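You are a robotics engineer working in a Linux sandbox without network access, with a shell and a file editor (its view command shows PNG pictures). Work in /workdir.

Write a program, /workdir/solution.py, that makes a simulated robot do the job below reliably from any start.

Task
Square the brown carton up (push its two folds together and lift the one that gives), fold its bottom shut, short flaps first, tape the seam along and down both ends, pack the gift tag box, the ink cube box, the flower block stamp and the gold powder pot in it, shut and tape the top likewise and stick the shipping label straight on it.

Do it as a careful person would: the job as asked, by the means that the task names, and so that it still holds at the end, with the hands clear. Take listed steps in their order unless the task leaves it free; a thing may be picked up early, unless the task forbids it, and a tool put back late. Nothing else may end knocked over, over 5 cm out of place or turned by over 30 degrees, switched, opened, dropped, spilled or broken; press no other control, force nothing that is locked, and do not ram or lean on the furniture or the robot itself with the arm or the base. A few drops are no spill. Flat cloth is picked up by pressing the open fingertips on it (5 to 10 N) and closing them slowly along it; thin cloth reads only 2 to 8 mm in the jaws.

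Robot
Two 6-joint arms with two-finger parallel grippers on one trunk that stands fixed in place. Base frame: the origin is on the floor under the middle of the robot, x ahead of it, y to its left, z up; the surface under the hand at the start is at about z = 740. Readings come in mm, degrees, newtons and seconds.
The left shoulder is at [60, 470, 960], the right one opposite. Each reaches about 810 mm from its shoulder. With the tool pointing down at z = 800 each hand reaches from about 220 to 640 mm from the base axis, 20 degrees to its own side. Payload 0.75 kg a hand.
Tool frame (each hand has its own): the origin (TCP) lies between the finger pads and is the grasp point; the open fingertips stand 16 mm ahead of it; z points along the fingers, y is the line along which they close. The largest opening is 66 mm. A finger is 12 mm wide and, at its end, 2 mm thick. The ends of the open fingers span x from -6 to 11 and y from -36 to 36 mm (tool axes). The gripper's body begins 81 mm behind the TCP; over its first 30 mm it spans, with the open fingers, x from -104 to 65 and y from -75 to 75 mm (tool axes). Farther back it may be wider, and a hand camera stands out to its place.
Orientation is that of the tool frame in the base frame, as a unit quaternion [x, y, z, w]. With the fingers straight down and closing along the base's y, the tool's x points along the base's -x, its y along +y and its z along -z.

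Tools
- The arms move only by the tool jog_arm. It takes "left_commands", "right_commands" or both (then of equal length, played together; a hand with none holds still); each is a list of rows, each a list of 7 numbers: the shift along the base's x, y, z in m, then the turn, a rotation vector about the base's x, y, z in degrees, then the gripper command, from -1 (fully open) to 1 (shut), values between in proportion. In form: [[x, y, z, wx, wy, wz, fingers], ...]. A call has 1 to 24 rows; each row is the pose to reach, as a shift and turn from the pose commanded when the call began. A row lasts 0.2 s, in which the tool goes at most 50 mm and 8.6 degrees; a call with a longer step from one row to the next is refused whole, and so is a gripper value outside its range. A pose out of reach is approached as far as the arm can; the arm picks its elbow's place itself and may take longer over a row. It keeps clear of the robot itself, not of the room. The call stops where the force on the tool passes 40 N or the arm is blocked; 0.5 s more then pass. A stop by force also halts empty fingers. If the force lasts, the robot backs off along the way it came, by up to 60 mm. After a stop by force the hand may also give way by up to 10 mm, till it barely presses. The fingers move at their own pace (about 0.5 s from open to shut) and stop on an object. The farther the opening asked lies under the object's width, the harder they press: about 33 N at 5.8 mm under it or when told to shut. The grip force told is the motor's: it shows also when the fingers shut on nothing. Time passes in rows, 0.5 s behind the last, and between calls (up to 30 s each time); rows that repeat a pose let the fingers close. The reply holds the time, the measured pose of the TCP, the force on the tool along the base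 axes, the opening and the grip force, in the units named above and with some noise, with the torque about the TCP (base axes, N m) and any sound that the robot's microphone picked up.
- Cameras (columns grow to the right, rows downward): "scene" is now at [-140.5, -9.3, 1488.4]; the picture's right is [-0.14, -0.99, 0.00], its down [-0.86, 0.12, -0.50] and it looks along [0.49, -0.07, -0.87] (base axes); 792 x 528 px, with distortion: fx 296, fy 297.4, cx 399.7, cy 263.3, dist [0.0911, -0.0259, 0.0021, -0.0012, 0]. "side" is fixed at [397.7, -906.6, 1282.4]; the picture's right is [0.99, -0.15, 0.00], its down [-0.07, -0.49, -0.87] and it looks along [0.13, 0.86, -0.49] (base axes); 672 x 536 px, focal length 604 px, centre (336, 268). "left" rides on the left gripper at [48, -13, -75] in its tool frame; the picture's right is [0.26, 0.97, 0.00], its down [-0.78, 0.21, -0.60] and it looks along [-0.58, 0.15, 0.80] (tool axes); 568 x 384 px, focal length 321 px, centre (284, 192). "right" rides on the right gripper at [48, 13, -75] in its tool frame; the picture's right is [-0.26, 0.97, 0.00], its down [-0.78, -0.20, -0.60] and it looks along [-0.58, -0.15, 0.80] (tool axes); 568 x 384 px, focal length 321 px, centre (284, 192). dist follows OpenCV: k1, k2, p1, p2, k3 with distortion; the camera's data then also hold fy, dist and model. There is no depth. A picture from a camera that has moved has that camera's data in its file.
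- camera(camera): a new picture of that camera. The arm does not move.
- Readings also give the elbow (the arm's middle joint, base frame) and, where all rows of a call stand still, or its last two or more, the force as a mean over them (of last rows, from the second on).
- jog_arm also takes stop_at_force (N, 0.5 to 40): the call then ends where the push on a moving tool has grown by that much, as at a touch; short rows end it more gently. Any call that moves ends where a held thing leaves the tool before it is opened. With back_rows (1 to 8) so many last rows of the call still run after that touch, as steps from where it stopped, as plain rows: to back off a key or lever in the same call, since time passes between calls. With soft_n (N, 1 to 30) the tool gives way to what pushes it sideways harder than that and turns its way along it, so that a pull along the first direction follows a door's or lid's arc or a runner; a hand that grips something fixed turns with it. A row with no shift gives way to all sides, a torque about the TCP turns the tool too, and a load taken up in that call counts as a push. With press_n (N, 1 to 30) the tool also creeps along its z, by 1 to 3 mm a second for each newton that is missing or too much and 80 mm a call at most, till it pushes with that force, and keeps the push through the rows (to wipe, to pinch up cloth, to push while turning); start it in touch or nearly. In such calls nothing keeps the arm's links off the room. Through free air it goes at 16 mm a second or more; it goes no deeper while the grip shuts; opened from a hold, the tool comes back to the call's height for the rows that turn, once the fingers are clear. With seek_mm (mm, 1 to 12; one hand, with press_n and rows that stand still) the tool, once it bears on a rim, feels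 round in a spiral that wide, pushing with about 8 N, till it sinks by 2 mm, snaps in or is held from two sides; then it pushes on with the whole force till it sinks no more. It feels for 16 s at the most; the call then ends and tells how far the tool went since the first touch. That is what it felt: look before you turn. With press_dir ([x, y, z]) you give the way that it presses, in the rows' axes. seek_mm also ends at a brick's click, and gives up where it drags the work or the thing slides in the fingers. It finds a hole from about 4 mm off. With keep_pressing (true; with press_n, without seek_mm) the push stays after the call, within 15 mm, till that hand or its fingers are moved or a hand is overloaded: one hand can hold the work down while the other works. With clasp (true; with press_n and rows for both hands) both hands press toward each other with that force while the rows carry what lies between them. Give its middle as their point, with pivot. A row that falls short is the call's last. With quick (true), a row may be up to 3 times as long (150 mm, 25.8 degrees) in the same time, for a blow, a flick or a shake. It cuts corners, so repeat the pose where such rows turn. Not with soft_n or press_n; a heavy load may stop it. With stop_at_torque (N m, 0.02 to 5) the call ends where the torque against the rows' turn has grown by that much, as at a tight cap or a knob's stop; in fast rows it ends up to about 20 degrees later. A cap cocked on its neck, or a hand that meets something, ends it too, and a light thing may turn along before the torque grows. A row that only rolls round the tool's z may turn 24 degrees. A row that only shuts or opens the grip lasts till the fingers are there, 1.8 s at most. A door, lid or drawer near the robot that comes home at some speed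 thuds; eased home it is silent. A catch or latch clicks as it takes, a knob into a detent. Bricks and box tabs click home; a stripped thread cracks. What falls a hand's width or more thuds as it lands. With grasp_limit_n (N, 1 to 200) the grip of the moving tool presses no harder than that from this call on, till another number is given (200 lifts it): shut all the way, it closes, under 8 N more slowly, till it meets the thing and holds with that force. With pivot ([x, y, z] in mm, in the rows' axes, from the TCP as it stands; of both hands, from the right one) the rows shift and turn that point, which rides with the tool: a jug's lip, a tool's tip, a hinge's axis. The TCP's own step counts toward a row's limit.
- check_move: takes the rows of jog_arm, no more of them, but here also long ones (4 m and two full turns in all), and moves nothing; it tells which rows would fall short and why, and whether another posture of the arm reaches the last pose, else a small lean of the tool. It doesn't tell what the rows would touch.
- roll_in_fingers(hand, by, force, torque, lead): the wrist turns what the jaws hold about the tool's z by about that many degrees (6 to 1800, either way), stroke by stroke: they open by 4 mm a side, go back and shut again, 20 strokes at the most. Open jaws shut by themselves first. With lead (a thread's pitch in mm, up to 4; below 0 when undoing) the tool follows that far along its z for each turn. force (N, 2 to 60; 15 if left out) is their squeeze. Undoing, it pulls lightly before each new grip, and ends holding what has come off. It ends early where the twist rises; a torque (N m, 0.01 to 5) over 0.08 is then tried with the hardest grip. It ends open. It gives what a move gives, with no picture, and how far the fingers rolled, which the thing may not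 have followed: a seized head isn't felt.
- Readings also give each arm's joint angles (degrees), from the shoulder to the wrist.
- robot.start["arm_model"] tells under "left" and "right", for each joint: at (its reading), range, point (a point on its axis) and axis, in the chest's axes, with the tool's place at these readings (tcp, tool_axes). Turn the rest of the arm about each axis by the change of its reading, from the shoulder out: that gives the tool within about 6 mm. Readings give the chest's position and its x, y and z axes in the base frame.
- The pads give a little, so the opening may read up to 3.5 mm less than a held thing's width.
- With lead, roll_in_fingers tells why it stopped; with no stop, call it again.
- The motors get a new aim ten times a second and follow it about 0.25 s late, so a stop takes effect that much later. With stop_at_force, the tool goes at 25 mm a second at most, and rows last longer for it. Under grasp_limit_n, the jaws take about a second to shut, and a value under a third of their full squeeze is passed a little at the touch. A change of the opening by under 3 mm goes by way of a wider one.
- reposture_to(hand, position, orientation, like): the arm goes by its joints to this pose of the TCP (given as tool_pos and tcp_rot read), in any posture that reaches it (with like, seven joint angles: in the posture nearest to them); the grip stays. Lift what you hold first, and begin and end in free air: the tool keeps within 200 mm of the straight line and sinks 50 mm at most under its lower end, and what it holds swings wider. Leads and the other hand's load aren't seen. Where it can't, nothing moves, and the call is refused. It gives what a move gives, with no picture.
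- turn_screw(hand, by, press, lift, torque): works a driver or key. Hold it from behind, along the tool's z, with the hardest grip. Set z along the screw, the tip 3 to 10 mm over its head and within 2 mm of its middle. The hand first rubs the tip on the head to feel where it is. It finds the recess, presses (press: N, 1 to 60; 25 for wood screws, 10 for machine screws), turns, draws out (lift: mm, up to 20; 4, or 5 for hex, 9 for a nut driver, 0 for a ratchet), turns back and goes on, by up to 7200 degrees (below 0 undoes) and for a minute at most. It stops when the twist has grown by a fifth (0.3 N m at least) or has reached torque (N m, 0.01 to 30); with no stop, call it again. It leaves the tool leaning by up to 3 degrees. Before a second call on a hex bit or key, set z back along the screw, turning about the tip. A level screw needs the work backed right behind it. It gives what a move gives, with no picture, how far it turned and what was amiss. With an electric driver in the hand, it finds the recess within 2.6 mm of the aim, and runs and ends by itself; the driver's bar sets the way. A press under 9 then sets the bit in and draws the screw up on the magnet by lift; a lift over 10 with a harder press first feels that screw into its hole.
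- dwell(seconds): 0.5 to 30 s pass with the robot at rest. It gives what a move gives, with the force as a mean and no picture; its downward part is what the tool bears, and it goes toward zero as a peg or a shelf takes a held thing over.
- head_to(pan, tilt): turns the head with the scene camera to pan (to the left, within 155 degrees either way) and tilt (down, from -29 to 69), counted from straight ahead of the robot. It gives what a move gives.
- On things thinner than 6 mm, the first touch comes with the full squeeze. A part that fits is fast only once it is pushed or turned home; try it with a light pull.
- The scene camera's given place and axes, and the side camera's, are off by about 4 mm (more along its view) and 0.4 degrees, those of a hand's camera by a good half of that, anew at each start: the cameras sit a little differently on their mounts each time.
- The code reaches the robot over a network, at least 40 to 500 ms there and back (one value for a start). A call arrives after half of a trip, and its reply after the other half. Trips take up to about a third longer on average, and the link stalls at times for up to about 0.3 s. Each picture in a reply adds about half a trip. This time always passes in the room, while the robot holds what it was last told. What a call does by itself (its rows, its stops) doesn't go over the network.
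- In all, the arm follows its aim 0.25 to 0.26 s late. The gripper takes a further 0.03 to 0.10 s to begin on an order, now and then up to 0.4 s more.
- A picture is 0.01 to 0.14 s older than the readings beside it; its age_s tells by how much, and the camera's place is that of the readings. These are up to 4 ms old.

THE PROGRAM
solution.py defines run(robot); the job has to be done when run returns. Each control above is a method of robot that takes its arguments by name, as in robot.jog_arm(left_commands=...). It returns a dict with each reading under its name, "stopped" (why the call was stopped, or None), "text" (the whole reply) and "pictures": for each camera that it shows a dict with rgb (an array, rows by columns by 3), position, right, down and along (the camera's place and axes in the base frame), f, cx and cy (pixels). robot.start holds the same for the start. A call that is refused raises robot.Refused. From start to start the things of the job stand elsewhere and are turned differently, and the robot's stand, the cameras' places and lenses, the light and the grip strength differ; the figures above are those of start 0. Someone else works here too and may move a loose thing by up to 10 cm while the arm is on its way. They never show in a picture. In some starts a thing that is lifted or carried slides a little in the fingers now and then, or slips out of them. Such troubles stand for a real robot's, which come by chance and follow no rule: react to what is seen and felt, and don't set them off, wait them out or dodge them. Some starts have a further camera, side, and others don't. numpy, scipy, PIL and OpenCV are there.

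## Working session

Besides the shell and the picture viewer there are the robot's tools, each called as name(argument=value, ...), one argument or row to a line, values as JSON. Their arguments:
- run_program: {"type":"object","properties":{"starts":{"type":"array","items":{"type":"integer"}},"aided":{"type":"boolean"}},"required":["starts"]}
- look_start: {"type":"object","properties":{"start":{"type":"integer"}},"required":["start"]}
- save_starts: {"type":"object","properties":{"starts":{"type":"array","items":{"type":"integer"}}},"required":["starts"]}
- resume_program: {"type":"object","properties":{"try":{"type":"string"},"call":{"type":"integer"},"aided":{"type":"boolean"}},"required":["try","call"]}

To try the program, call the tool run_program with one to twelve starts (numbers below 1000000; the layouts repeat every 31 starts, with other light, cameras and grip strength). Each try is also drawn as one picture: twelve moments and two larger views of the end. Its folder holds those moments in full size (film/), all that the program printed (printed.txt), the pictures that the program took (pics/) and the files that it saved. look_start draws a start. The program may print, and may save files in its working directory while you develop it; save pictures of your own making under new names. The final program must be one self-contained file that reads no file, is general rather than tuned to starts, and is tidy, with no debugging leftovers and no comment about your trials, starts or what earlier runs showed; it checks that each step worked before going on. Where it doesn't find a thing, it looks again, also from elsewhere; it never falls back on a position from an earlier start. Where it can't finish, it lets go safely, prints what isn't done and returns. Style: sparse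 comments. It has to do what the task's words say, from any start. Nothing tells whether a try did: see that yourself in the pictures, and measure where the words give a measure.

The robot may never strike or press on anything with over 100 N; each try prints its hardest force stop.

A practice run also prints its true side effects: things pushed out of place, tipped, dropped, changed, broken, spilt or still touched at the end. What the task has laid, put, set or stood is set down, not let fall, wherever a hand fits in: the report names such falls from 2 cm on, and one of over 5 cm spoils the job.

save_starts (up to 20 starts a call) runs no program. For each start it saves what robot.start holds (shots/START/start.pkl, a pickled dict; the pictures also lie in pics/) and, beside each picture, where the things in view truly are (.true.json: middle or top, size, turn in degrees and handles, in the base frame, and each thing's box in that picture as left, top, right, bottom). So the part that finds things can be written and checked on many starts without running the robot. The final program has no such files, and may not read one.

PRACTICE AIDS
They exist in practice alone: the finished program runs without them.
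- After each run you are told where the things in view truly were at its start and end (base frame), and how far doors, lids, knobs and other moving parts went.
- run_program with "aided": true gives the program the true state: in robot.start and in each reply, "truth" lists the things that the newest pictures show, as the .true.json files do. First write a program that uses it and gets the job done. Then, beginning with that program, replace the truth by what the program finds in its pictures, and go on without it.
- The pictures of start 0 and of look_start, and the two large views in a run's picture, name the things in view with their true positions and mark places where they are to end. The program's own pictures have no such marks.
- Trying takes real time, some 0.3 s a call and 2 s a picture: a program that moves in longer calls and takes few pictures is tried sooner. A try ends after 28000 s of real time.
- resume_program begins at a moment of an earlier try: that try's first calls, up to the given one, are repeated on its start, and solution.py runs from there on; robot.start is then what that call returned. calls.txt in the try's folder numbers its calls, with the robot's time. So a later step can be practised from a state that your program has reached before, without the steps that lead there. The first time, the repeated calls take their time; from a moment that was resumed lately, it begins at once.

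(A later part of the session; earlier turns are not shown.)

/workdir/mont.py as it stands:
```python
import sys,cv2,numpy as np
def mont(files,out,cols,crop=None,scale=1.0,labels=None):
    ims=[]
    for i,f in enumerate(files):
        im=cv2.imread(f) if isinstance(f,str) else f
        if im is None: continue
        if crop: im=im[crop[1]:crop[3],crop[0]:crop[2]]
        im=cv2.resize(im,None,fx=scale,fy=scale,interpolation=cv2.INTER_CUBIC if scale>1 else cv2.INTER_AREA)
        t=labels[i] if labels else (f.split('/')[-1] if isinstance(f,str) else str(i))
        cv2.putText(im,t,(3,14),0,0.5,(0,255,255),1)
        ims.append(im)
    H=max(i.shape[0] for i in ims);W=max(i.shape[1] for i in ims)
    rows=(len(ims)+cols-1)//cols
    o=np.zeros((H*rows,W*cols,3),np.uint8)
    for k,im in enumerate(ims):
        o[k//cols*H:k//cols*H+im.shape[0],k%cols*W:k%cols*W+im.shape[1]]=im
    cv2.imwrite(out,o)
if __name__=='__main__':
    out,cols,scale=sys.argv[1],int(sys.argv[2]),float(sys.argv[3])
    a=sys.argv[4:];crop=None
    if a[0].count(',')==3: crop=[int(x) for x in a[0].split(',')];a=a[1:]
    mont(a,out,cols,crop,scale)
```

View /workdir/v/a.png

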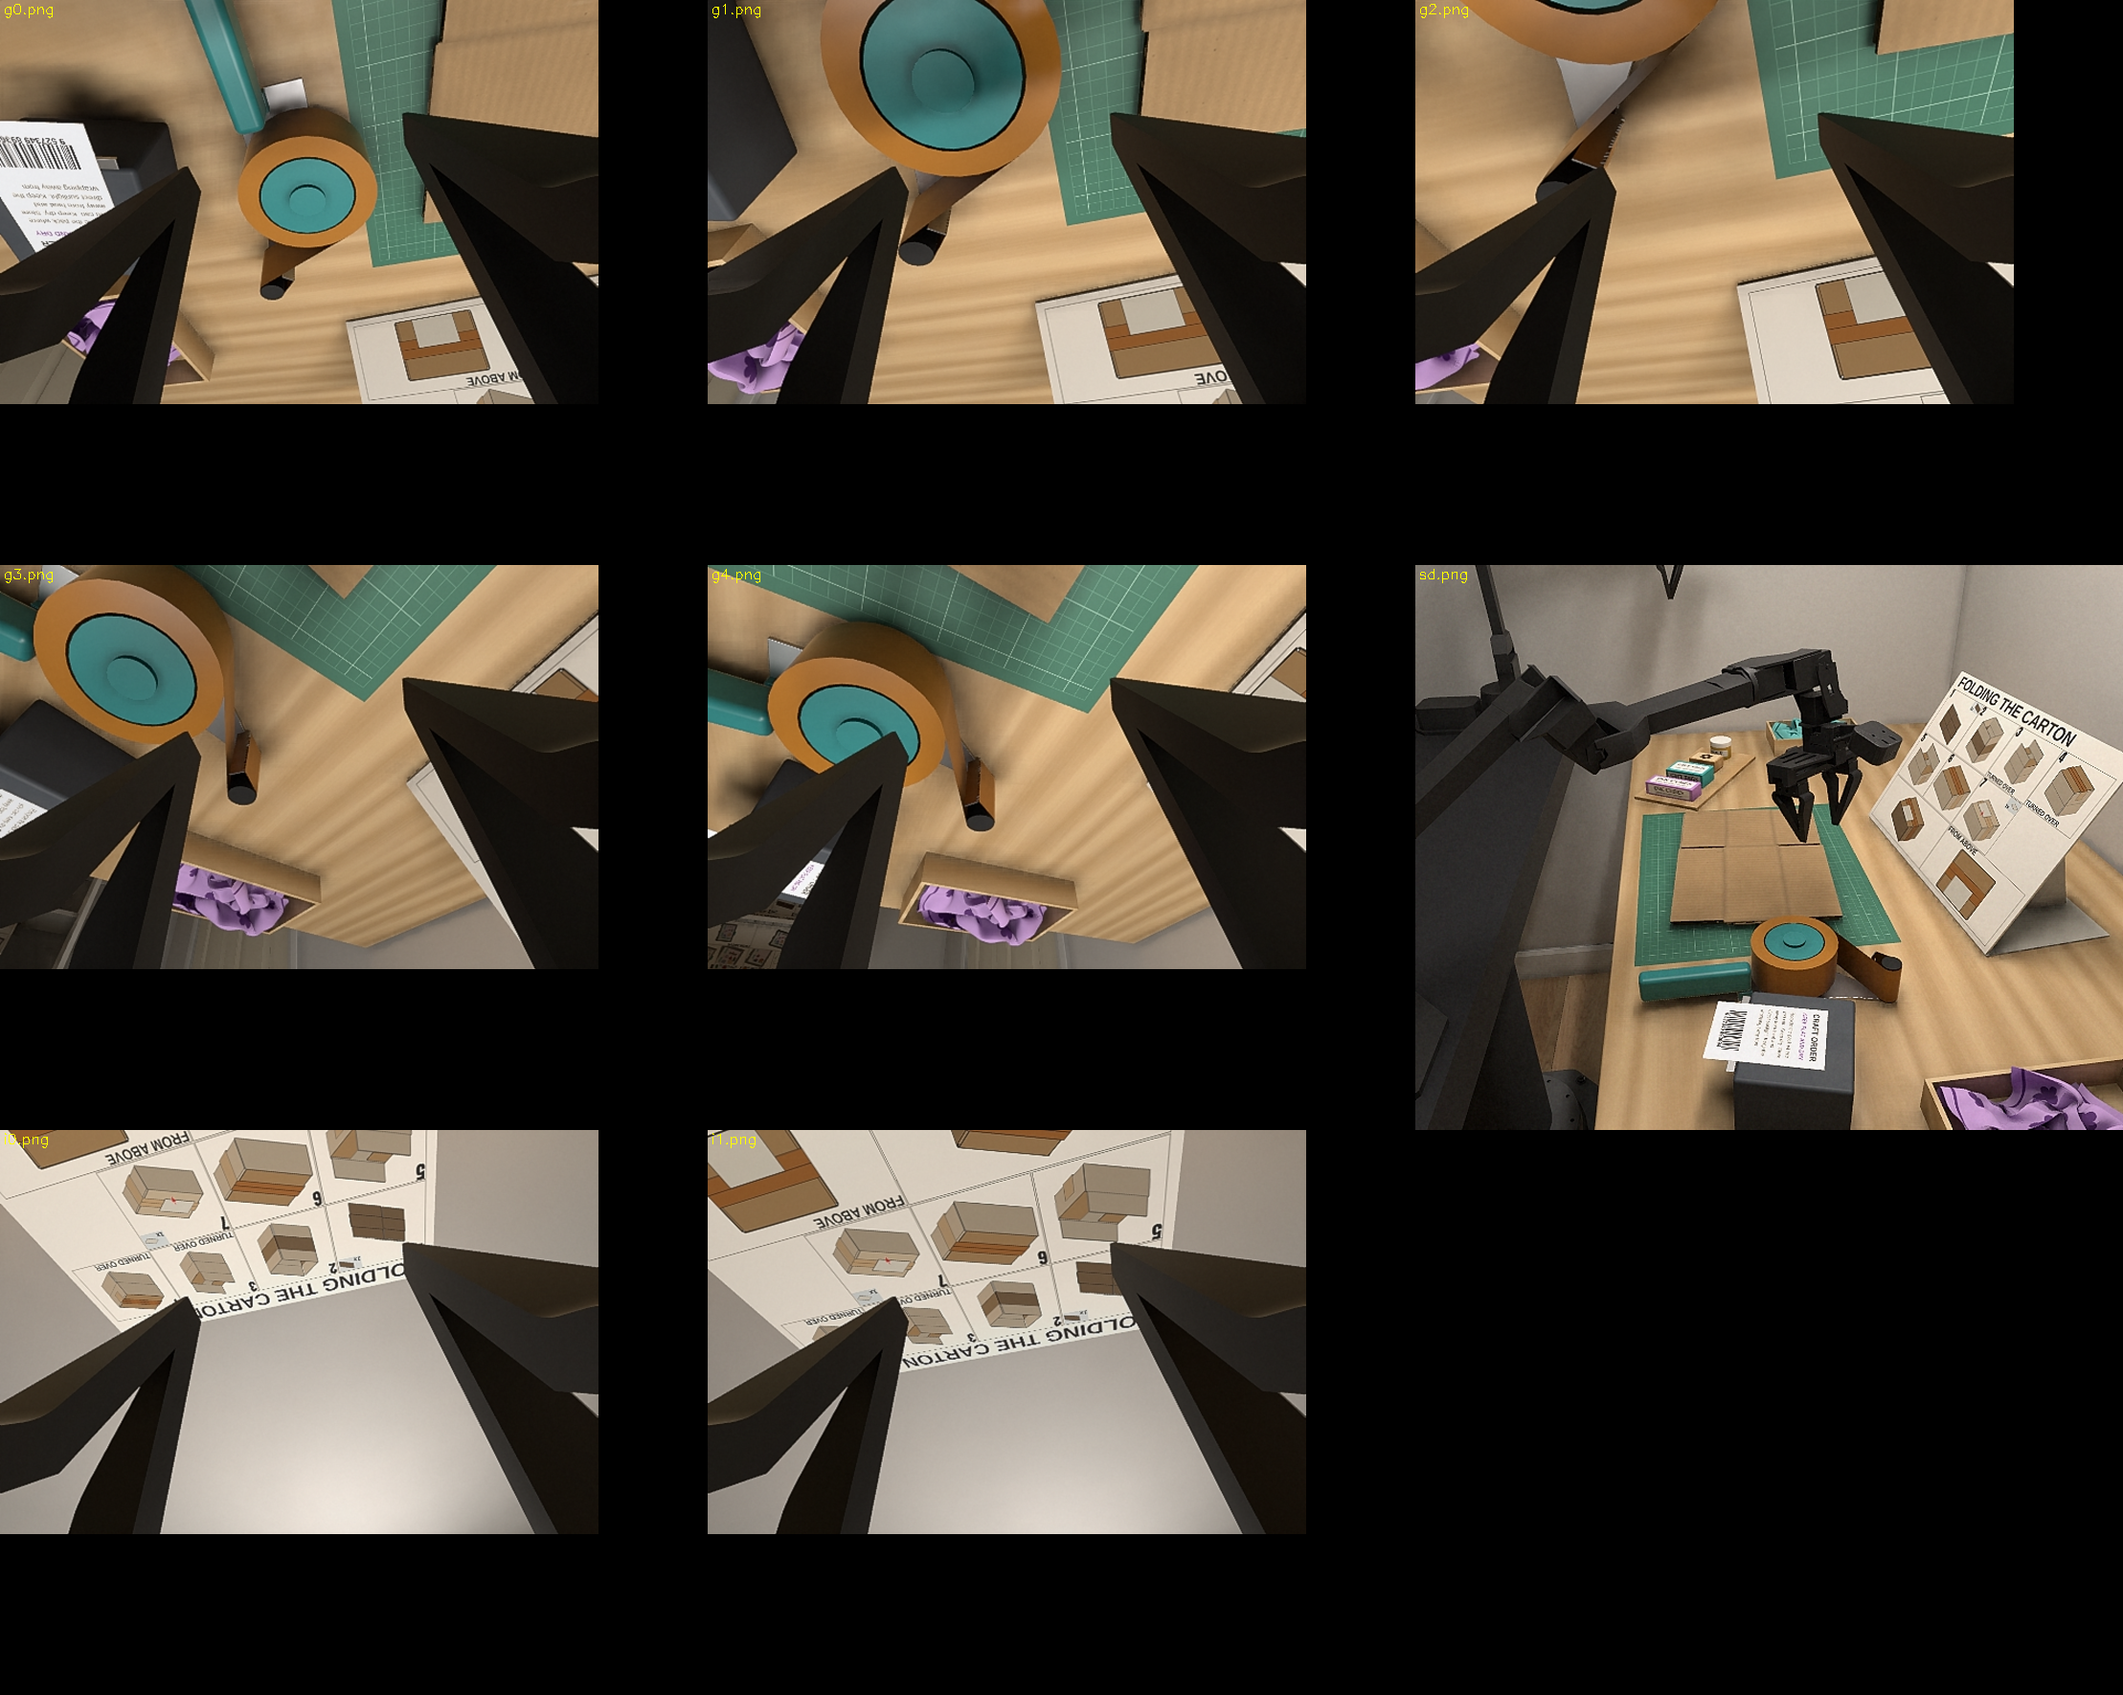

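```bash
cd /workdir; R=runs/004_start0; python3 -c "
from mont import *
import cv2
a=cv2.imread('$R/i1.png')[0:230,0:480][::-1,::-1].copy()
b=cv2.imread('$R/g4.png')[130:270,190:320]
c=cv2.imread('$R/g2.png')[40:210,90:260]
d=cv2.imread('$R/g1.png')[140:270,150:310]
a=cv2.resize(a,None,fx=3,fy=3,interpolation=cv2.INTER_CUBIC)
r=np.hstack([cv2.resize(x,(480,480),interpolation=cv2.INTER_CUBIC) for x in (b,c,d)])
r=(255*(r/255.)**0.7).astype(np.uint8)
cv2.imwrite('v/a.png',np.vstack([a,r]))
"
```

```text
(no output)
```

View /workdir/v/a.png

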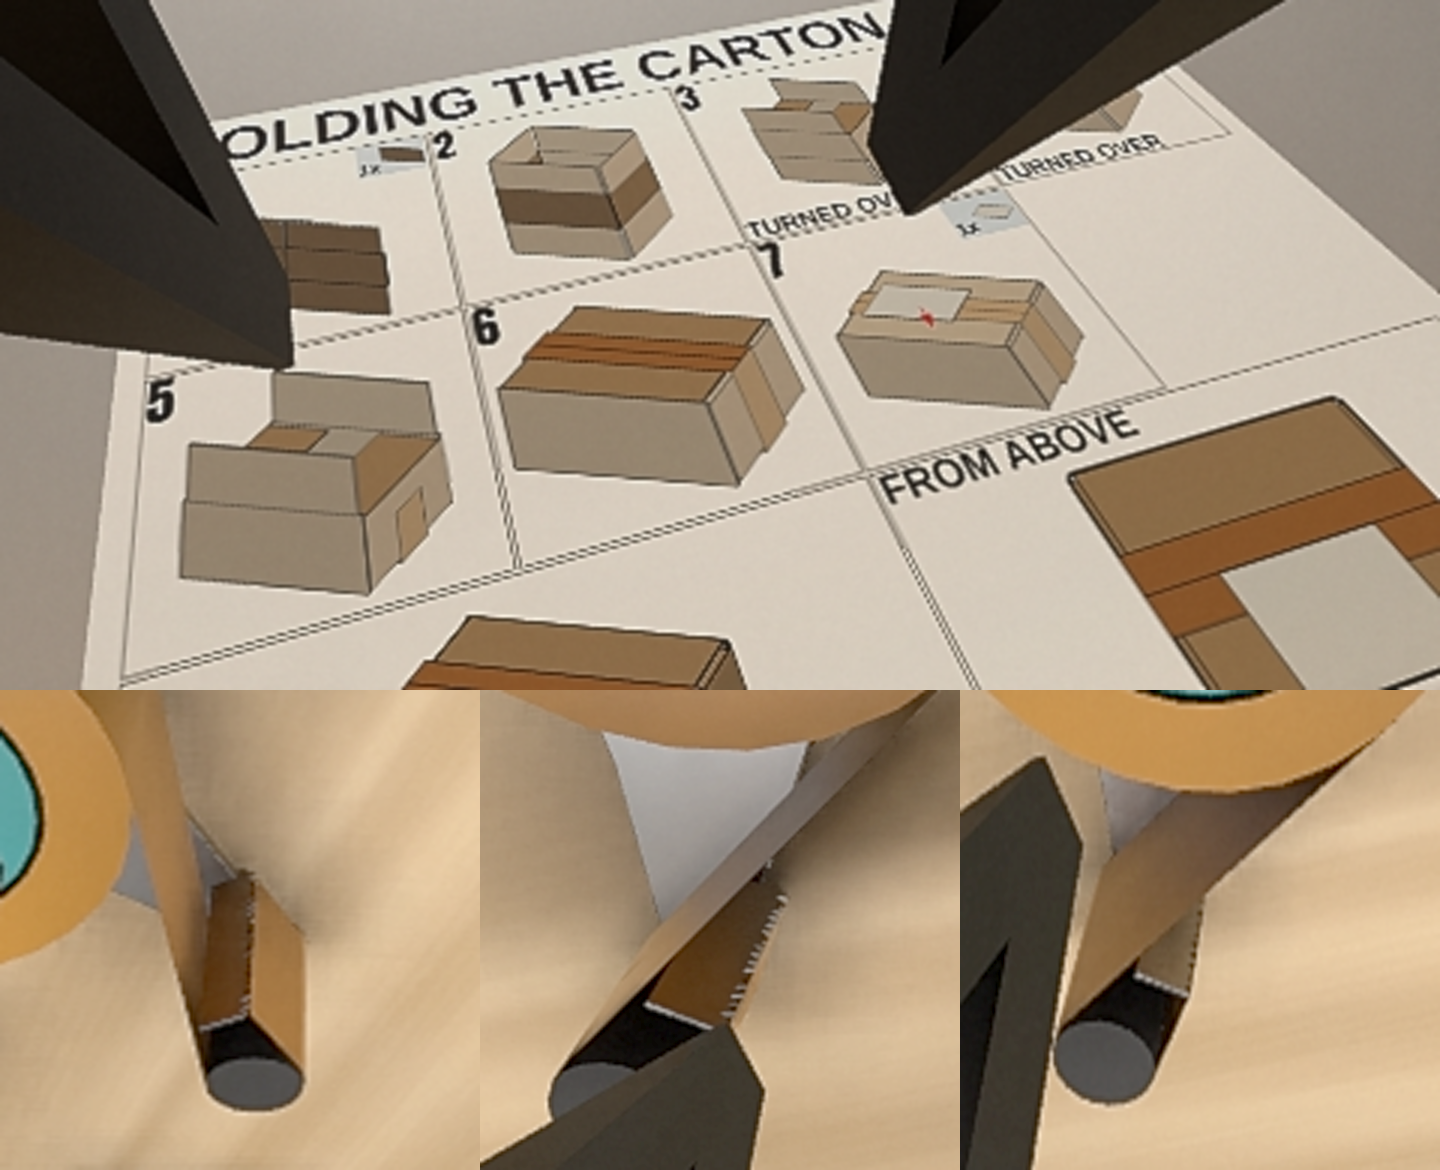

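```bash
cd /workdir; cat > dev/geo.py <<'E'
import numpy as np, cv2, pickle
from scipy.spatial.transform import Rotation as Rot
A=np.array
class Cam:
    def __init__(s,p):
        s.rgb=p['rgb']; s.p=A(p['position'],float)
        M=np.column_stack([p['right'],p['down'],p['along']]).astype(float); u,_,v=np.linalg.svd(M); s.R=u@v
        s.f=A([p['f'],p.get('fy',p['f'])]); s.c=A([p['cx'],p['cy']]); s.d=A(p.get('dist',[0]*5),float)
    def proj(s,P):
        q=(A(P,float)-s.p)@s.R; z=np.maximum(q[...,2],1e-3); x=q[...,0]/z; y=q[...,1]/z
        k1,k2,p1,p2,k3=s.d; r=x*x+y*y; g=1+r*(k1+r*(k2+r*k3))
        return np.stack([x*g+2*p1*x*y+p2*(r+2*x*x),y*g+p1*(r+2*y*y)+2*p2*x*y],-1)*s.f+s.c-0.5
    def ray(s,uv):
        uv=A(uv,float); n=cv2.undistortPoints(((uv+0.5-s.c)/s.f).reshape(-1,1,2),np.eye(3),s.d).reshape(uv.shape)
        return np.concatenate([n,np.ones(uv.shape[:-1]+(1,))],-1)@s.R.T
    def hit(s,uv,z):
        d=s.ray(uv); return s.p+d*((z-s.p[2])/d[...,2])[...,None]
    def top(s,z,x0,x1,y0,y1,k=1.0):
        X,Y=np.meshgrid(np.arange(x1,x0,-k),np.arange(y1,y0,-k),indexing='ij')
        uv=s.proj(np.stack([X,Y,np.full_like(X,z,dtype=float)],-1)).astype(np.float32)
        return cv2.remap(s.rgb,uv[...,0],uv[...,1],cv2.INTER_CUBIC)
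def load(f):
    p,r=pickle.load(open(f,'rb')); return Cam(p),r
E
python3 - <<'E'
import sys; sys.path.insert(0,'dev')
from geo import *
R='runs/004_start0/'
ims=[]
for n in ['s0','sd','g0','g3']:
    c,r=load(R+n+'.pkl'); im=c.top(740,250,750,-550,300,1.0)[:,:,::-1].copy()
    for x in range(300,750,100): cv2.line(im,(0,750-x),(8,750-x),(0,0,255),1); cv2.putText(im,str(x),(8,755-x),0,.4,(0,0,255))
    for y in range(-500,300,100): cv2.line(im,(300-y,0),(300-y,8),(0,0,255),1); cv2.putText(im,str(y),(290-y,20),0,.4,(0,0,255))
    ims.append(im)
cv2.imwrite('v/a.png',np.vstack([np.hstack(ims[:2]),np.hstack(ims[2:])]))
E
```

```text
(no output)
```

View /workdir/v/a.png

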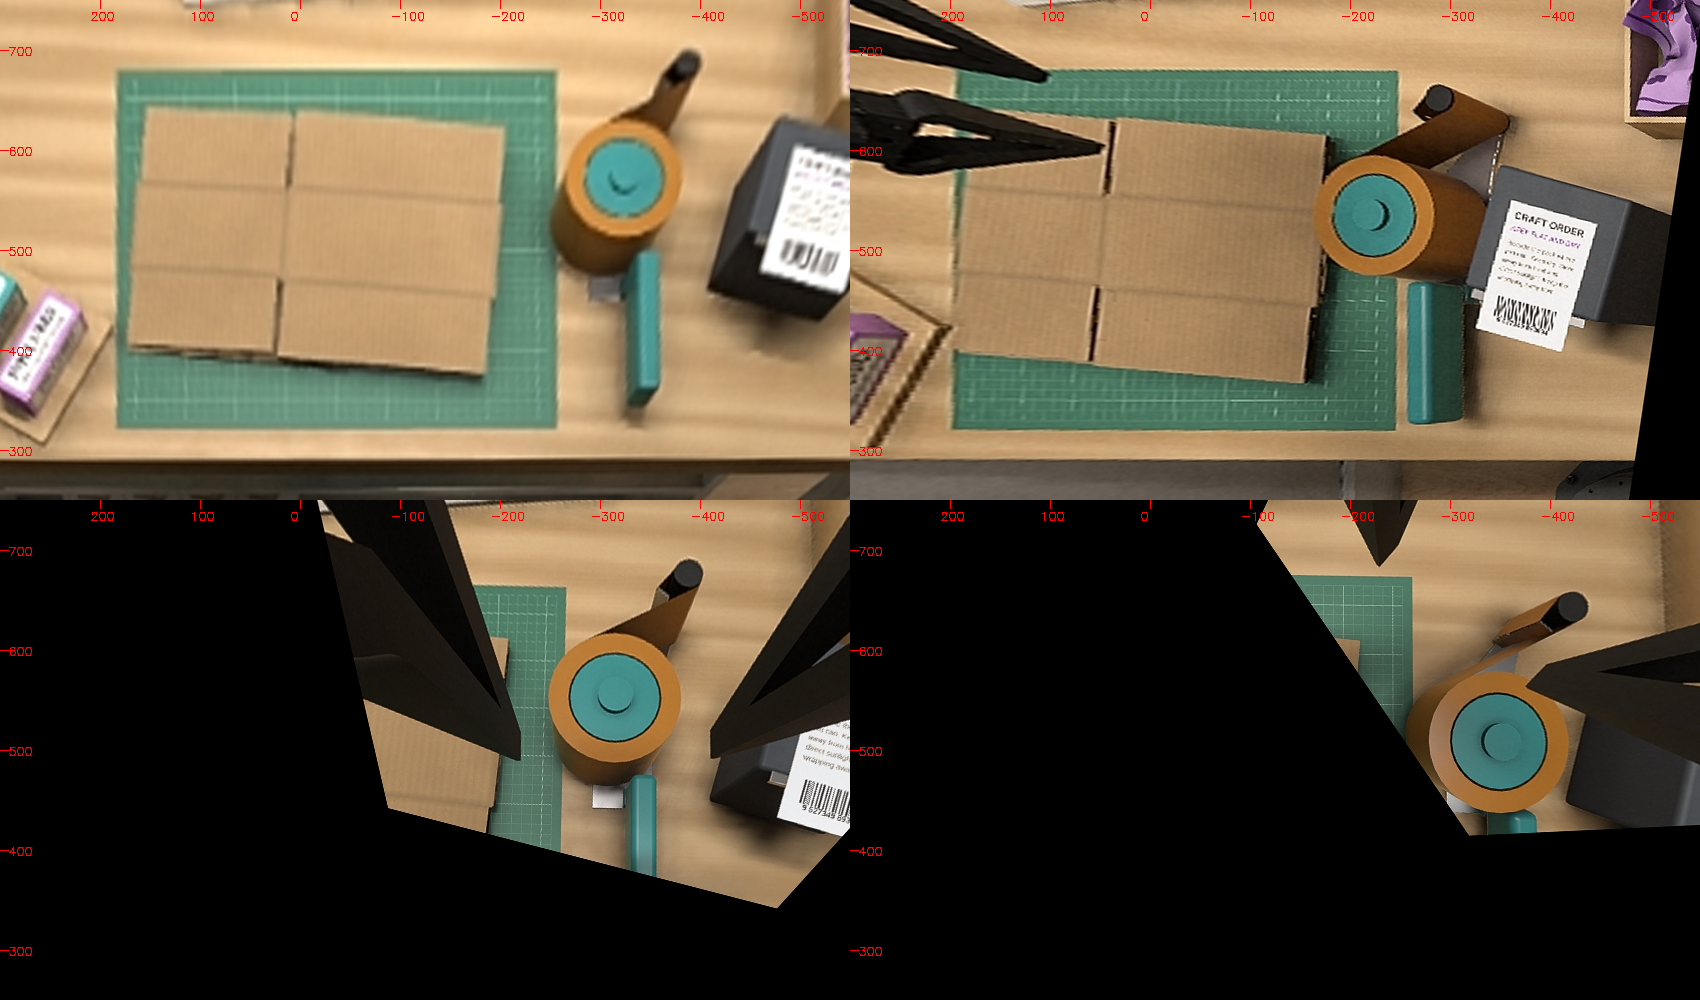

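```bash
cd /workdir; cat > dev/kin.py <<'E'
import numpy as np
from scipy.spatial.transform import Rotation as Rot
A=np.array
def unit(v):
    v=A(v,float); return v/np.linalg.norm(v)
def frame(z,y):
    z=unit(z); y=A(y,float); y=unit(y-z*(y@z)); return np.column_stack([np.cross(y,z),y,z])
def rv(v): return Rot.from_rotvec(v,degrees=True).as_matrix()
def logr(R): return Rot.from_matrix(R).as_rotvec(degrees=True)
def rx(a): c,s=np.cos(np.radians(a)),np.sin(np.radians(a)); return A([[1,0,0],[0,c,-s],[0,s,c]])
def ry(a): c,s=np.cos(np.radians(a)),np.sin(np.radians(a)); return A([[c,0,s],[0,1,0],[-s,0,c]])
def rz(a): c,s=np.cos(np.radians(a)),np.sin(np.radians(a)); return A([[c,-s,0],[s,c,0],[0,0,1]])
DOWN=frame([0,0,-1],[0,1,0])
SG={'left':-1,'right':1}
SH={'left':A([60,470,960.]),'right':A([60,-470,960.])}
TL=A([[0,0,1.],[0,1,0],[-1,0,0]])
LO=A([-175,-104,2,-175,-105,-175.]);HI=A([175,70,178,175,126,175.])
def fk(h,q,full=False):
    s=SG[h]; R0=rz(s*q[0]); R1=R0@ry(q[1]); e=SH[h]+R1@A([59.55,0,300]); R2=R1@ry(q[2]-90); w=e+R2[:,0]*300
    R3=R2@rx(s*q[3]); R4=R3@ry(q[4]); p=w+R4[:,0]*200; R=R4@rx(s*q[5])@TL
    if not full: return p,R
    ax=A([[0,0,s],R0[:,1],R0[:,1],s*R2[:,0],R3[:,1],s*R4[:,0]]); pt=A([SH[h],SH[h],e,w,w,w])
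    return p,R,ax,pt
def jac(h,q):
    p,R,ax,pt=fk(h,q,True); return np.vstack([np.cross(ax,(p-pt)/1000).T,ax.T])
def wrap(a): return (a+180)%360-180
def ik(h,p,R,flip=False):
    s=SG[h]; w=A(p)-R[:,2]*200-SH[h]; q0=np.degrees(np.arctan2(w[1],w[0])); r=np.hypot(w[0],w[1]); d=np.linalg.norm(w)
    L=np.hypot(59.55,300); o=np.degrees(np.arctan2(59.55,300))
    c=(d*d-L*L-300**2)/(2*L*300)
    if abs(c)>1: return None
    b=np.arccos(c); q1=np.degrees(np.arctan2(r,w[2])-np.arctan2(300*np.sin(b),L+300*np.cos(b)))-o; q2=np.degrees(b)+o
    M=(rz(q0)@ry(q1+q2-90)).T@R@TL.T
    q4=np.degrees(np.arccos(np.clip(M[0,0],-1,1))); q3=np.degrees(np.arctan2(M[1,0],-M[2,0])); q5=np.degrees(np.arctan2(M[0,1],M[0,2]))
    if flip: q3,q4,q5=wrap(q3+180),-q4,wrap(q5+180)
    return A([s*q0,q1,q2,s*q3,q4,s*q5])
def q6(r,h): return A(r[h+'_joint angles'])[[0,1,3,4,5,6]]
def margin(q): return -99 if q is None else min((q-LO).min(),(HI-q).min())
def rel(h,yaw,pitch,roll):
    return rz(yaw)@ry(pitch)@rx(roll)@TL
E
cat > dev/lib1.py <<'E'
import cv2, json, pickle, time
class Bot:
    def __init__(s,robot):
        s.r=robot; s.last=robot.start; s.grip={'left':-1,'right':-1}; s.log=[]
        s.cmd={h:s.pose(h) for h in SG}
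    def pose(s,h):
        return A(s.last[h+'_tool_pos'],float),Rot.from_quat(s.last[h+'_tcp_rot']).as_matrix()
    def keep(s,rep):
        s.last={**s.last,**rep}; s.log.append({**{k:v for k,v in rep.items() if k!='pictures'},'cmd':dict(s.cmd)}); return rep
    def save(s): pickle.dump(s.log,open('log.pkl','wb'))
    def rep(s,h,p,R,flip=False):
        q=ik(h,p,R,flip); s.cmd[h]=(A(p,float),R)
        return s.keep(s.r.reposture_to(hand=h,position=[float(x) for x in p],orientation=[float(x) for x in Rot.from_matrix(R).as_quat()],like=[float(x) for x in np.insert(q,2,0)]))
    def path(s,way,v=30,w=7,hold=0,**kw):
        # way: list of {hand:(p,R,g)}
        hs=[h for h in SG if any(h in x for x in way)]
        cur={h:(*s.cmd[h],s.grip[h]) for h in hs}; rows=[]
        for x in way:
            tg={h:tuple(cur[h][i] if (h not in x or len(x[h])<=i or x[h][i] is None) else (A(x[h][i],float) if i<2 else x[h][i]) for i in range(3)) for h in hs}
            n=int(max([1]+[np.ceil(max(np.linalg.norm(tg[h][0]-cur[h][0])/v,np.linalg.norm(logr(tg[h][1]@cur[h][1].T))/w)-1e-6) for h in hs]))
            for i in range(1,n+1):
                rows.append({h:(cur[h][0]+(tg[h][0]-cur[h][0])*i/n,rv(logr(tg[h][1]@cur[h][1].T)*i/n)@cur[h][1],tg[h][2]) for h in hs})
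            cur=tg
        rows+=[rows[-1]]*hold
        while rows:
            part,rows=rows[:20],rows[20:]
            a={h+'_commands':[[float(x) for x in (*((r[h][0]-s.cmd[h][0])/1000),*logr(r[h][1]@s.cmd[h][1].T),r[h][2])] for r in part] for h in hs}
            rep=s.r.jog_arm(**a,**kw)
            for h in hs: s.cmd[h]=part[-1][h][:2]; s.grip[h]=part[-1][h][2]
            s.keep(rep)
            if 'out of reach' in rep['text']: print([l for l in rep['text'].split('\n') if 'out of reach' in l])
            if rep['stopped']:
                print('stopped',rep['stopped'])
                for h in hs: s.cmd[h]=s.pose(h)
                break
        return rep
    def go(s,h,p=None,R=None,g=None,**kw): return s.path([{h:(p,R,g)}],**kw)
    def pic(s,c,name=None):
        rep=s.keep(s.r.camera(camera=c)); p=rep['pictures'][c]
        if name: pickle.dump((p,{k:v for k,v in s.last.items() if k!='pictures'}),open(name+'.pkl','wb')); cv2.imwrite(name+'.png',p['rgb'][:,:,::-1])
        return p
    def st(s,h):
        p,R=s.pose(h); return f"{h[0]} p{np.round(p).astype(int)} dp{np.round(p-s.cmd[h][0],1)} dr{np.round(logr(R@s.cmd[h][1].T),1)} F{s.last[h+'_contact_force']} w{s.last[h+'_gripper_width']}"
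    def truth(s): return {t['name'].replace('brown carton ',''):t for t in s.last.get('truth',[])}
E
cat > dev/e2.py <<'E'
def run(robot):
    b=Bot(robot); rng=np.random.default_rng(1)
    home={'right':A([380,-500,1050.]),'left':A([380,500,1050.])}
    b.path([{h:(home[h],DOWN) for h in SG}])
    b.keep(robot.head_to(pan=0,tilt=50)); b.pic('scene','s0')
    T=b.truth(); gun=A(T['teal tape gun']['centre']); C=A([gun[0]-10,gun[1]+275,740])
    for h in SG:
        n=0; qs=[]
        while len(qs)<18:
            R=rel(h,SG[h]*rng.uniform(10,100),rng.uniform(0,100),rng.uniform(-170,170))
            ax=R@A([-.58,-.15*SG[h],.8]); 
            if ax[2]>-0.6: continue
            tgt=C+A([rng.choice([-150,150]),rng.choice([-190,190]),0])*rng.uniform(0.6,1)
            p=tgt-ax*rng.uniform(220,330)-R@A([48,13*SG[h],-75])
            q=ik(h,p,R)
            if margin(q)<8 or q[4]<20 or p[2]<880 or p[0]>520 or p[0]<300 or abs(q[3])>110: continue
            qs.append((q,p,R))
        cur=q6(b.last,h)
        while qs:
            i=int(np.argmin([np.abs(q[0]-cur).sum() for q in qs])); cur,p,R=qs.pop(i)
            try: b.rep(h,p,R)
            except robot.Refused as e: print(e); continue
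            b.pic(h,f'{h}{n:02d}'); n+=1; print(b.st(h))
        b.rep(h,home[h],DOWN)
    b.save()
E
cat dev/kin.py dev/lib1.py dev/e2.py > solution.py
python3 - <<'E'
import sys; sys.path.insert(0,'dev')
from kin import *
import pickle
for n in ['g0','g3','i0','i1']:
    c,r=pickle.load(open(f'runs/004_start0/{n}.pkl','rb'))
    for h in SG:
        p,R=fk(h,q6(r,h)); R0=Rot.from_quat(r[h+'_tcp_rot']).as_matrix()
        print(np.round(p-r[h+'_tool_pos'],1),np.round(logr(R@R0.T),2),np.round(ik(h,r[h+'_tool_pos'],R0)-q6(r,h),2))
E
```

```text
[ 0.2  0.1 -0.4] [-0.01  0.07 -0.06] [ 0.02 -0.07  0.02 -0.   -0.02  0.08]
[-0.2 -0.3 -0.6] [-0.05  0.07  0.02] [ 0.01 -0.04 -0.07  0.02  0.02  0.03]
[-0.  -0.4 -0.6] [-0.    0.05 -0.08] [-0.06 -0.01 -0.09  0.    0.06  0.02]
[0.2 0.2 0.1] [0.1  0.03 0.06] [ 0.03 -0.26  0.53 -0.1  -0.25  0.1 ]
[-0.2  0.3 -0.4] [-0.12  0.16 -0.09] [ 0.11 -0.07  0.01 -0.1  -0.11  0.19]
[-0.1  0.5  0.1] [-0.04  0.06  0.07] [-0.02 -0.02  0.11 -0.16  0.03  0.22]
[-0.1  0.3 -0.6] [-0.12  0.16 -0.09] [ 0.11 -0.08 -0.02 -0.1  -0.08  0.19]
[ 0.5 -0.1 -0.4] [-0.11  0.07 -0.04] [ 0.03 -0.14  0.26 -0.21 -0.05  0.33]
```

run_program(
  starts=[0,22],
  aided=true,
)

```text
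start 0: the program ran to its end; ended at 85 s after 77 calls; force stops 0; side effects: none; picture: runs/005_start0/film.png
truly, at the start (base frame, mm): brown carton middle [510.0, 61.0, 742.0], turned -95.0 degrees; gift tag box middle [416.0, 313.0, 763.0], turned -30.0 degrees; brown carton inside top [470.0, 65.0, 818.0], turned -95.0 degrees; ink cube box middle [381.0, 253.0, 761.0], turned -30.0 degrees; flower block stamp middle [453.0, 377.0, 761.0], turned -30.0 degrees; gold powder pot middle [489.0, 439.0, 768.0], turned -30.0 degrees; shipping label middle [464.0, -466.0, 815.0], turned -106.0 degrees; order board middle [435.0, 346.0, 744.0], turned -30.0 degrees; brown carton back bottom flap middle [414.0, -81.0, 751.0], turned to 0.0 degrees (shut 90.0, open 0.0); brown carton right bottom flap middle [415.0, -111.0, 744.0], turned to -0.0 degrees (shut 90.0, open 0.0); brown carton front bottom flap middle [426.0, 68.0, 742.0], turned to 0.0 degrees (shut 90.0, open 0.0); brown carton left bottom flap middle [433.0, 98.0, 748.0], turned to 0.0 degrees (shut 90.0, open 0.0); brown carton back wall middle [497.0, -88.0, 751.0], turned to 178.0 degrees (shut 90.0, open 0.0); brown carton right wall middle [495.0, -118.0, 744.0], turned to 2.0 degrees (shut 90.0, open 0.0); brown carton left wall middle [512.0, 91.0, 748.0], turned to 2.0 degrees (shut 90.0, open 0.0); brown carton back top flap middle [581.0, -95.0, 751.0], turned to 0.0 degrees (shut 90.0, open 0.0)
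truly, at the end (base frame, mm): gift tag box middle [416.0, 313.0, 763.0], turned -30.0 degrees; brown carton inside top [470.0, 65.0, 818.0], turned -95.0 degrees; ink cube box middle [381.0, 253.0, 761.0], turned -30.0 degrees; flower block stamp middle [453.0, 377.0, 761.0], turned -30.0 degrees; gold powder pot middle [489.0, 439.0, 768.0], turned -30.0 degrees; shipping label middle [464.0, -466.0, 815.0], turned -106.0 degrees; label feeder middle [489.0, -473.0, 777.0], turned -106.0 degrees; order board middle [435.0, 346.0, 744.0], turned -30.0 degrees; teal tape gun middle [485.0, -309.0, 769.0], turned 0.0 degrees; teal napkin middle [722.0, 504.0, 764.0], its own corners [[645.0, 573.0, 744.0], [637.0, 450.0, 769.0], [799.0, 447.0, 753.0], [810.0, 573.0, 773.0]], 31% lying open; purple napkin middle [720.0, -585.0, 766.0], its own corners [[622.0, -517.0, 747.0], [678.0, -604.0, 793.0], [792.0, -642.0, 769.0], [775.0, -517.0, 754.0]], 29% lying open
truly, parts that move: brown carton back bottom flap turns from 90 (shut) to 0 (open) degrees: 0 at the start, 0 to 0 on the way, 0 at the end; brown carton right bottom flap turns from 90 (shut) to 0 (open) degrees: -0 at the start, -0 to -0 on the way, -0 at the end; brown carton front bottom flap turns from 90 (shut) to 0 (open) degrees: 0 at the start, 0 to 0 on the way, 0 at the end; brown carton left bottom flap turns from 90 (shut) to 0 (open) degrees: 0 at the start, 0 to 0 on the way, 0 at the end; brown carton back wall turns from 90 (shut) to 0 (open) degrees: 178 at the start, 178 to 178 on the way, 178 at the end; brown carton right wall turns from 90 (shut) to 0 (open) degrees: 2 at the start, 2 to 2 on the way, 2 at the end; brown carton left wall turns from 90 (shut) to 0 (open) degrees: 2 at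 the start, 2 to 2 on the way, 2 at the end; brown carton back top flap turns from 90 (shut) to 0 (open) degrees: 0 at the start, 0 to 0 on the way, 0 at the end
0] w66.0
l p[362 238 902] dp[ -1.3  -0.4 -11.6] dr[ 1.6  1.1 -0.5] F[5.8, -7.3, -1.8] w66.0
l p[474 167 900] dp[-4.   1.5 -6.6] dr[ 0.8  0.6 -0.6] F[-10.9, 5.2, 0.0] w66.0
l p[450  78 918] dp[-2.1  2.3 -8.1] dr[ 0.5  0.8 -0.3] F[-10.7, 11.3, -2.9] w66.0
l p[337 -10 887] dp[-0.5  2.6 -7.1] dr[ 0.7  0.6 -0.3] F[-6.5, 10.8, -1.0] w66.0
l p[410   1 871] dp[ -3.5   0.9 -12.8] dr[ 1.4  0.9 -0.5] F[3.8, -6.7, 1.3] w66.0
l p[ 337 -163  856] dp[ -0.2   4.5 -24.1] dr[2.2 1.  0.5] F[4.6, -11.1, 0.3] w66.0
l p[440 111 877] dp[ -1.3   0.6 -24. ] dr[ 1.6  1.6 -0.5] F[9.4, -7.0, -2.3] w66.0
l p[442 108 940] dp[  0.6   1.2 -22.4] dr[ 1.5  2.  -0.3] F[9.5, -7.2, -0.4] w66.0
l p[388 184 905] dp[ -0.9  -0.1 -16.2] dr[1.2 1.8 0.1] F[7.7, -4.3, -3.2] w66.0
l p[382 219 911] dp[ -0.3   0.2 -12.2] dr[ 0.7  1.3 -0.3] F[8.5, -4.3, -2.1] w66.0
l p[517 -97 881] dp[ -0.7   3.8 -13. ] dr[1.  1.  0.3] F[-10.4, 9.6, 3.8] w66.0
l p[ 408 -129  873] dp[  0.9   1.8 -15.5] dr[0.7 1.  0.1] F[3.3, -6.9, -0.8] w66.0
r p[ 511 -246  890] dp[-5.4 -4.2 -7. ] dr[-0.9  0.9  0.2] F[-10.2, -3.9, 0.1] w66.0
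r p[ 488 -182  863] dp[ -2.4  -3.6 -22.4] dr[-1.2  2.4  0.3] F[10.9, 4.9, -3.2] w66.0
r p[ 450 -179  886] dp[ -2.6   0.8 -17.5] dr[-1.   2.1  0.7] F[8.2, 3.7, -3.2] w66.0
r p[ 509 -219  904] dp[-0.5  1.1 -1.4] dr[-0.6  0.1  0.1] F[1.8, 1.4, 3.4] w66.0
r p[ 403 -232  887] dp[ -0.8  -0.9 -12.2] dr[-0.8  1.4 -0.2] F[8.0, 3.1, -3.1] w66.0
r p[ 494 -251  892] dp[-4.7 -0.1 -6.1] dr[0.  0.6 0.1] F[-10.7, -1.8, -0.5] w66.0
r p[ 338 -135  864] dp[ -1.6  -3.3 -16.4] dr[-1.6  1.6 -0.4] F[7.1, 8.2, -1.2] w66.0
r p[425 -69 894] dp[-3.1 -2.1 -7.8] dr[-0.9  0.5  0.2] F[-10.9, -12.0, -1.2] w66.0
r p[502 -42 917] dp[ -4.9  -1.1 -10.5] dr[-1.   1.3 -0.2] F[-12.2, -12.6, -1.7] w66.0
r p[439 -66 906] dp[-0.1 -2.7 -7.5] dr[-0.8  0.7 -0.4] F[-14.0, -15.9, -2.8] w66.0
r p[342   0 896] dp[ 0.8 -3.  -7.7] dr[-1.   0.3 -0.6] F[-10.9, -18.4, -3.1] w66.0
r p[460  91 842] dp[ -5.4  -4.  -38.2] dr[-3.1  2.   0.5] F[11.6, 17.4, -2.8] w66.0
r p[345 -34 890] dp[ -0.   -2.8 -22.1] dr[-1.9  1.2 -0.8] F[4.8, 9.6, -3.1] w66.0
r p[ 413 -294  923] dp[ -4.1  -1.6 -19.1] dr[-1.6  2.3 -0.1] F[-1.0, -1.0, -5.4] w66.0
r p[ 418 -325  885] dp[ -2.7  -0.2 -12.9] dr[-1.   2.   0.2] F[9.3, 3.1, -0.7] w66.0
r p[ 330 -362  885] dp[-0.4 -1.3 -7.3] dr[-0.1  1.4  0.2] F[9.3, 3.3, -0.6] w66.0
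r p[ 388 -278  910] dp[ 0.6 -1.5 -0.1] dr[ 0.1  0.3 -0.6] F[1.0, 0.9, 3.3] w66.0
r p[ 454 -211  884] dp[-2.6 -4.  -6.3] dr[-0.6  0.5 -0.2] F[-9.4, -6.5, -1.2] w66.0

start 22: the program ran to its end; ended at 78 s after 77 calls; force stops 0; side effects: none; picture: runs/005_start22/film.png
truly, at the start (base frame, mm): brown carton middle [440.0, 125.0, 742.0], turned -90.0 degrees; gift tag box middle [387.0, 454.0, 763.0], turned 160.0 degrees; brown carton inside top [400.0, 125.0, 818.0], turned -90.0 degrees; ink cube box middle [411.0, 519.0, 761.0], turned 160.0 degrees; flower block stamp middle [362.0, 384.0, 761.0], turned 160.0 degrees; gold powder pot middle [337.0, 317.0, 768.0], turned 160.0 degrees; shipping label middle [464.0, -395.0, 815.0], turned -90.0 degrees; brown carton back bottom flap middle [356.0, -25.0, 751.0], turned to 0.0 degrees (shut 90.0, open 0.0); brown carton right bottom flap middle [360.0, -55.0, 744.0], turned to -0.0 degrees (shut 90.0, open 0.0); brown carton front bottom flap middle [356.0, 125.0, 742.0], turned to 0.0 degrees (shut 90.0, open 0.0); brown carton back wall middle [440.0, -25.0, 751.0], turned to 178.0 degrees (shut 90.0, open 0.0); brown carton left bottom flap middle [360.0, 155.0, 748.0], turned to 0.0 degrees (shut 90.0, open 0.0); brown carton right wall middle [440.0, -55.0, 744.0], turned to 2.0 degrees (shut 90.0, open 0.0); order board middle [374.0, 418.0, 744.0], turned 160.0 degrees; brown carton left wall middle [440.0, 155.0, 748.0], turned to 2.0 degrees (shut 90.0, open 0.0); brown carton back top flap middle [524.0, -25.0, 751.0], turned to 0.0 degrees (shut 90.0, open 0.0)
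truly, at the end (base frame, mm): gift tag box middle [387.0, 454.0, 763.0], turned 160.0 degrees; brown carton inside top [400.0, 125.0, 818.0], turned -90.0 degrees; ink cube box middle [411.0, 519.0, 761.0], turned 160.0 degrees; flower block stamp middle [362.0, 384.0, 761.0], turned 160.0 degrees; gold powder pot middle [337.0, 317.0, 768.0], turned 160.0 degrees; shipping label middle [464.0, -395.0, 815.0], turned -90.0 degrees; label feeder middle [490.0, -395.0, 777.0], turned -90.0 degrees; order board middle [374.0, 418.0, 744.0], turned 160.0 degrees; teal tape gun middle [450.0, -240.0, 769.0], turned 0.0 degrees; purple napkin middle [670.0, -535.0, 766.0], its own corners [[572.0, -467.0, 747.0], [628.0, -554.0, 793.0], [742.0, -592.0, 769.0], [725.0, -467.0, 754.0]], 29% lying open; teal napkin middle [672.0, 554.0, 764.0], its own corners [[595.0, 623.0, 744.0], [587.0, 500.0, 769.0], [749.0, 497.0, 753.0], [760.0, 623.0, 773.0]], 31% lying open
truly, parts that move: brown carton back bottom flap turns from 90 (shut) to 0 (open) degrees: 0 at the start, 0 to 0 on the way, 0 at the end; brown carton right bottom flap turns from 90 (shut) to 0 (open) degrees: -0 at the start, -0 to -0 on the way, -0 at the end; brown carton front bottom flap turns from 90 (shut) to 0 (open) degrees: 0 at the start, 0 to 0 on the way, 0 at the end; brown carton back wall turns from 90 (shut) to 0 (open) degrees: 178 at the start, 178 to 178 on the way, 178 at the end; brown carton left bottom flap turns from 90 (shut) to 0 (open) degrees: 0 at the start, 0 to 0 on the way, 0 at the end; brown carton right wall turns from 90 (shut) to 0 (open) degrees: 2 at the start, 2 to 2 on the way, 2 at the end; brown carton left wall turns from 90 (shut) to 0 (open) degrees: 2 at the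 start, 2 to 2 on the way, 2 at the end; brown carton back top flap turns from 90 (shut) to 0 (open) degrees: 0 at the start, 0 to 0 on the way, 0 at the end
1] F[-9.1, 12.5, -1.3] w66.0
l p[446 -91 887] dp[-2.4  0.5 -6.7] dr[ 1.   0.2 -0.4] F[1.1, -0.6, 2.5] w66.0
l p[417 143 905] dp[ -1.   -1.3 -21.7] dr[1.2 1.8 0.2] F[8.1, -7.2, -2.2] w66.0
l p[301  60 888] dp[-0.7  3.1 -5.2] dr[ 0.6  0.8 -0.3] F[-5.2, 9.1, -1.1] w66.0
l p[358  28 898] dp[-2.5  1.7 -6.8] dr[ 0.5  0.4 -0.5] F[-8.1, 11.1, -2.4] w66.0
l p[472  43 912] dp[-4.3  2.2 -8.4] dr[0.9 1.2 0.4] F[-9.8, 10.8, -0.9] w66.0
l p[ 306 -152  874] dp[ -0.9   5.2 -10.8] dr[ 1.6  0.2 -0.2] F[-5.0, 13.9, 0.2] w66.0
l p[299 -94 849] dp[ -3.2   4.1 -31.5] dr[ 3.   1.6 -0.1] F[4.9, -11.6, -2.3] w66.0
l p[405 179 882] dp[ -1.   -0.1 -18.8] dr[ 1.4  1.4 -0.7] F[8.4, -5.5, -3.3] w66.0
l p[506 154 952] dp[-5.2  1.6 -8.2] dr[ 0.7  1.2 -0.4] F[-8.0, 3.6, 0.1] w66.0
l p[346 287 914] dp[-1.2 -0.8 -8.6] dr[ 0.3  1.4 -0.5] F[7.1, -1.5, -2.0] w66.0
l p[325 311 902] dp[ -3.9   3.2 -11.2] dr[1.1 1.7 0.6] F[2.6, 0.1, -6.4] w66.0
l p[477  79 901] dp[-0.1  2.4 -7.3] dr[ 0.7  0.6 -0.1] F[-11.1, 10.7, -1.2] w66.0
r p[ 460 -255  891] dp[ 0.3 -2.4  0.1] dr[-0.3  0.2 -0.5] F[2.5, 0.7, 4.6] w66.0
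r p[ 379 -227  922] dp[ -3.1  -3.8 -20.5] dr[-1.8  2.1 -0.7] F[-0.4, -0.9, -6.5] w66.0
r p[ 418 -143  884] dp[-3.  -5.2 -6. ] dr[-0.8  0.9 -0.5] F[-9.0, -8.9, 0.2] w66.0
r p[362 -97 904] dp[ -0.3  -2.  -19.5] dr[-1.9  1.6 -0.6] F[6.1, 8.6, -0.5] w66.0
r p[ 343 -209  943] dp[ -0.9   0.2 -12. ] dr[-1.5  1.3  0.3] F[5.7, 8.0, 0.4] w66.0
r p[ 352 -207  912] dp[0.1 0.2 0.9] dr[-0.4  0.   0.5] F[0.2, 1.3, 3.2] w66.0
r p[309  34 905] dp[-0.6 -4.8 -7.7] dr[-1.1  0.7  0.2] F[-2.7, -12.1, 0.4] w66.0
r p[339  87 871] dp[-1.2 -4.4 -9.3] dr[-0.8  0.8 -0.3] F[-3.8, -14.1, 1.3] w66.0
r p[397  14 907] dp[-1.2 -1.4 -8.5] dr[-1.2  0.2  0.4] F[-13.3, -16.4, -2.9] w66.0
r p[ 504 -198  872] dp[ -3.6  -0.7 -26.4] dr[-1.5  2.5  0.5] F[14.8, 10.1, -1.2] w66.0
r p[ 478 -175  873] dp[ -3.7  -1.6 -24.4] dr[-1.7  2.4  0.7] F[11.9, 7.3, -1.4] w66.0
r p[ 453 -114  860] dp[ -2.6  -3.9 -25.3] dr[-2.   2.4  0.5] F[10.9, 7.2, -1.5] w66.0
r p[396 -82 906] dp[-1.8 -2.9 -8.5] dr[-0.4  0.8 -0.5] F[-7.2, -8.4, -2.0] w66.0
r p[400  68 885] dp[ -1.5  -5.5 -10.1] dr[-1.5  0.7 -0.2] F[-11.0, -15.5, -0.8] w66.0
r p[306 182 905] dp[  1.1  -3.2 -25.3] dr[-1.9  0.5  0.4] F[6.7, 10.8, 0.7] w66.0
r p[515 -55 904] dp[ -2.1   1.  -30.9] dr[-1.5  2.2  0.3] F[12.2, 10.2, -1.8] w66.0
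r p[355  -5 902] dp[-0.2 -2.6 -7.6] dr[-0.5  0.7 -0. ] F[-8.6, -13.1, -2.5] w66.0
r p[ 460 -182  877] dp[ -3.6  -0.2 -21.8] dr[-1.3  2.1  1. ] F[11.4, 5.4, -1.1] w66.0
```

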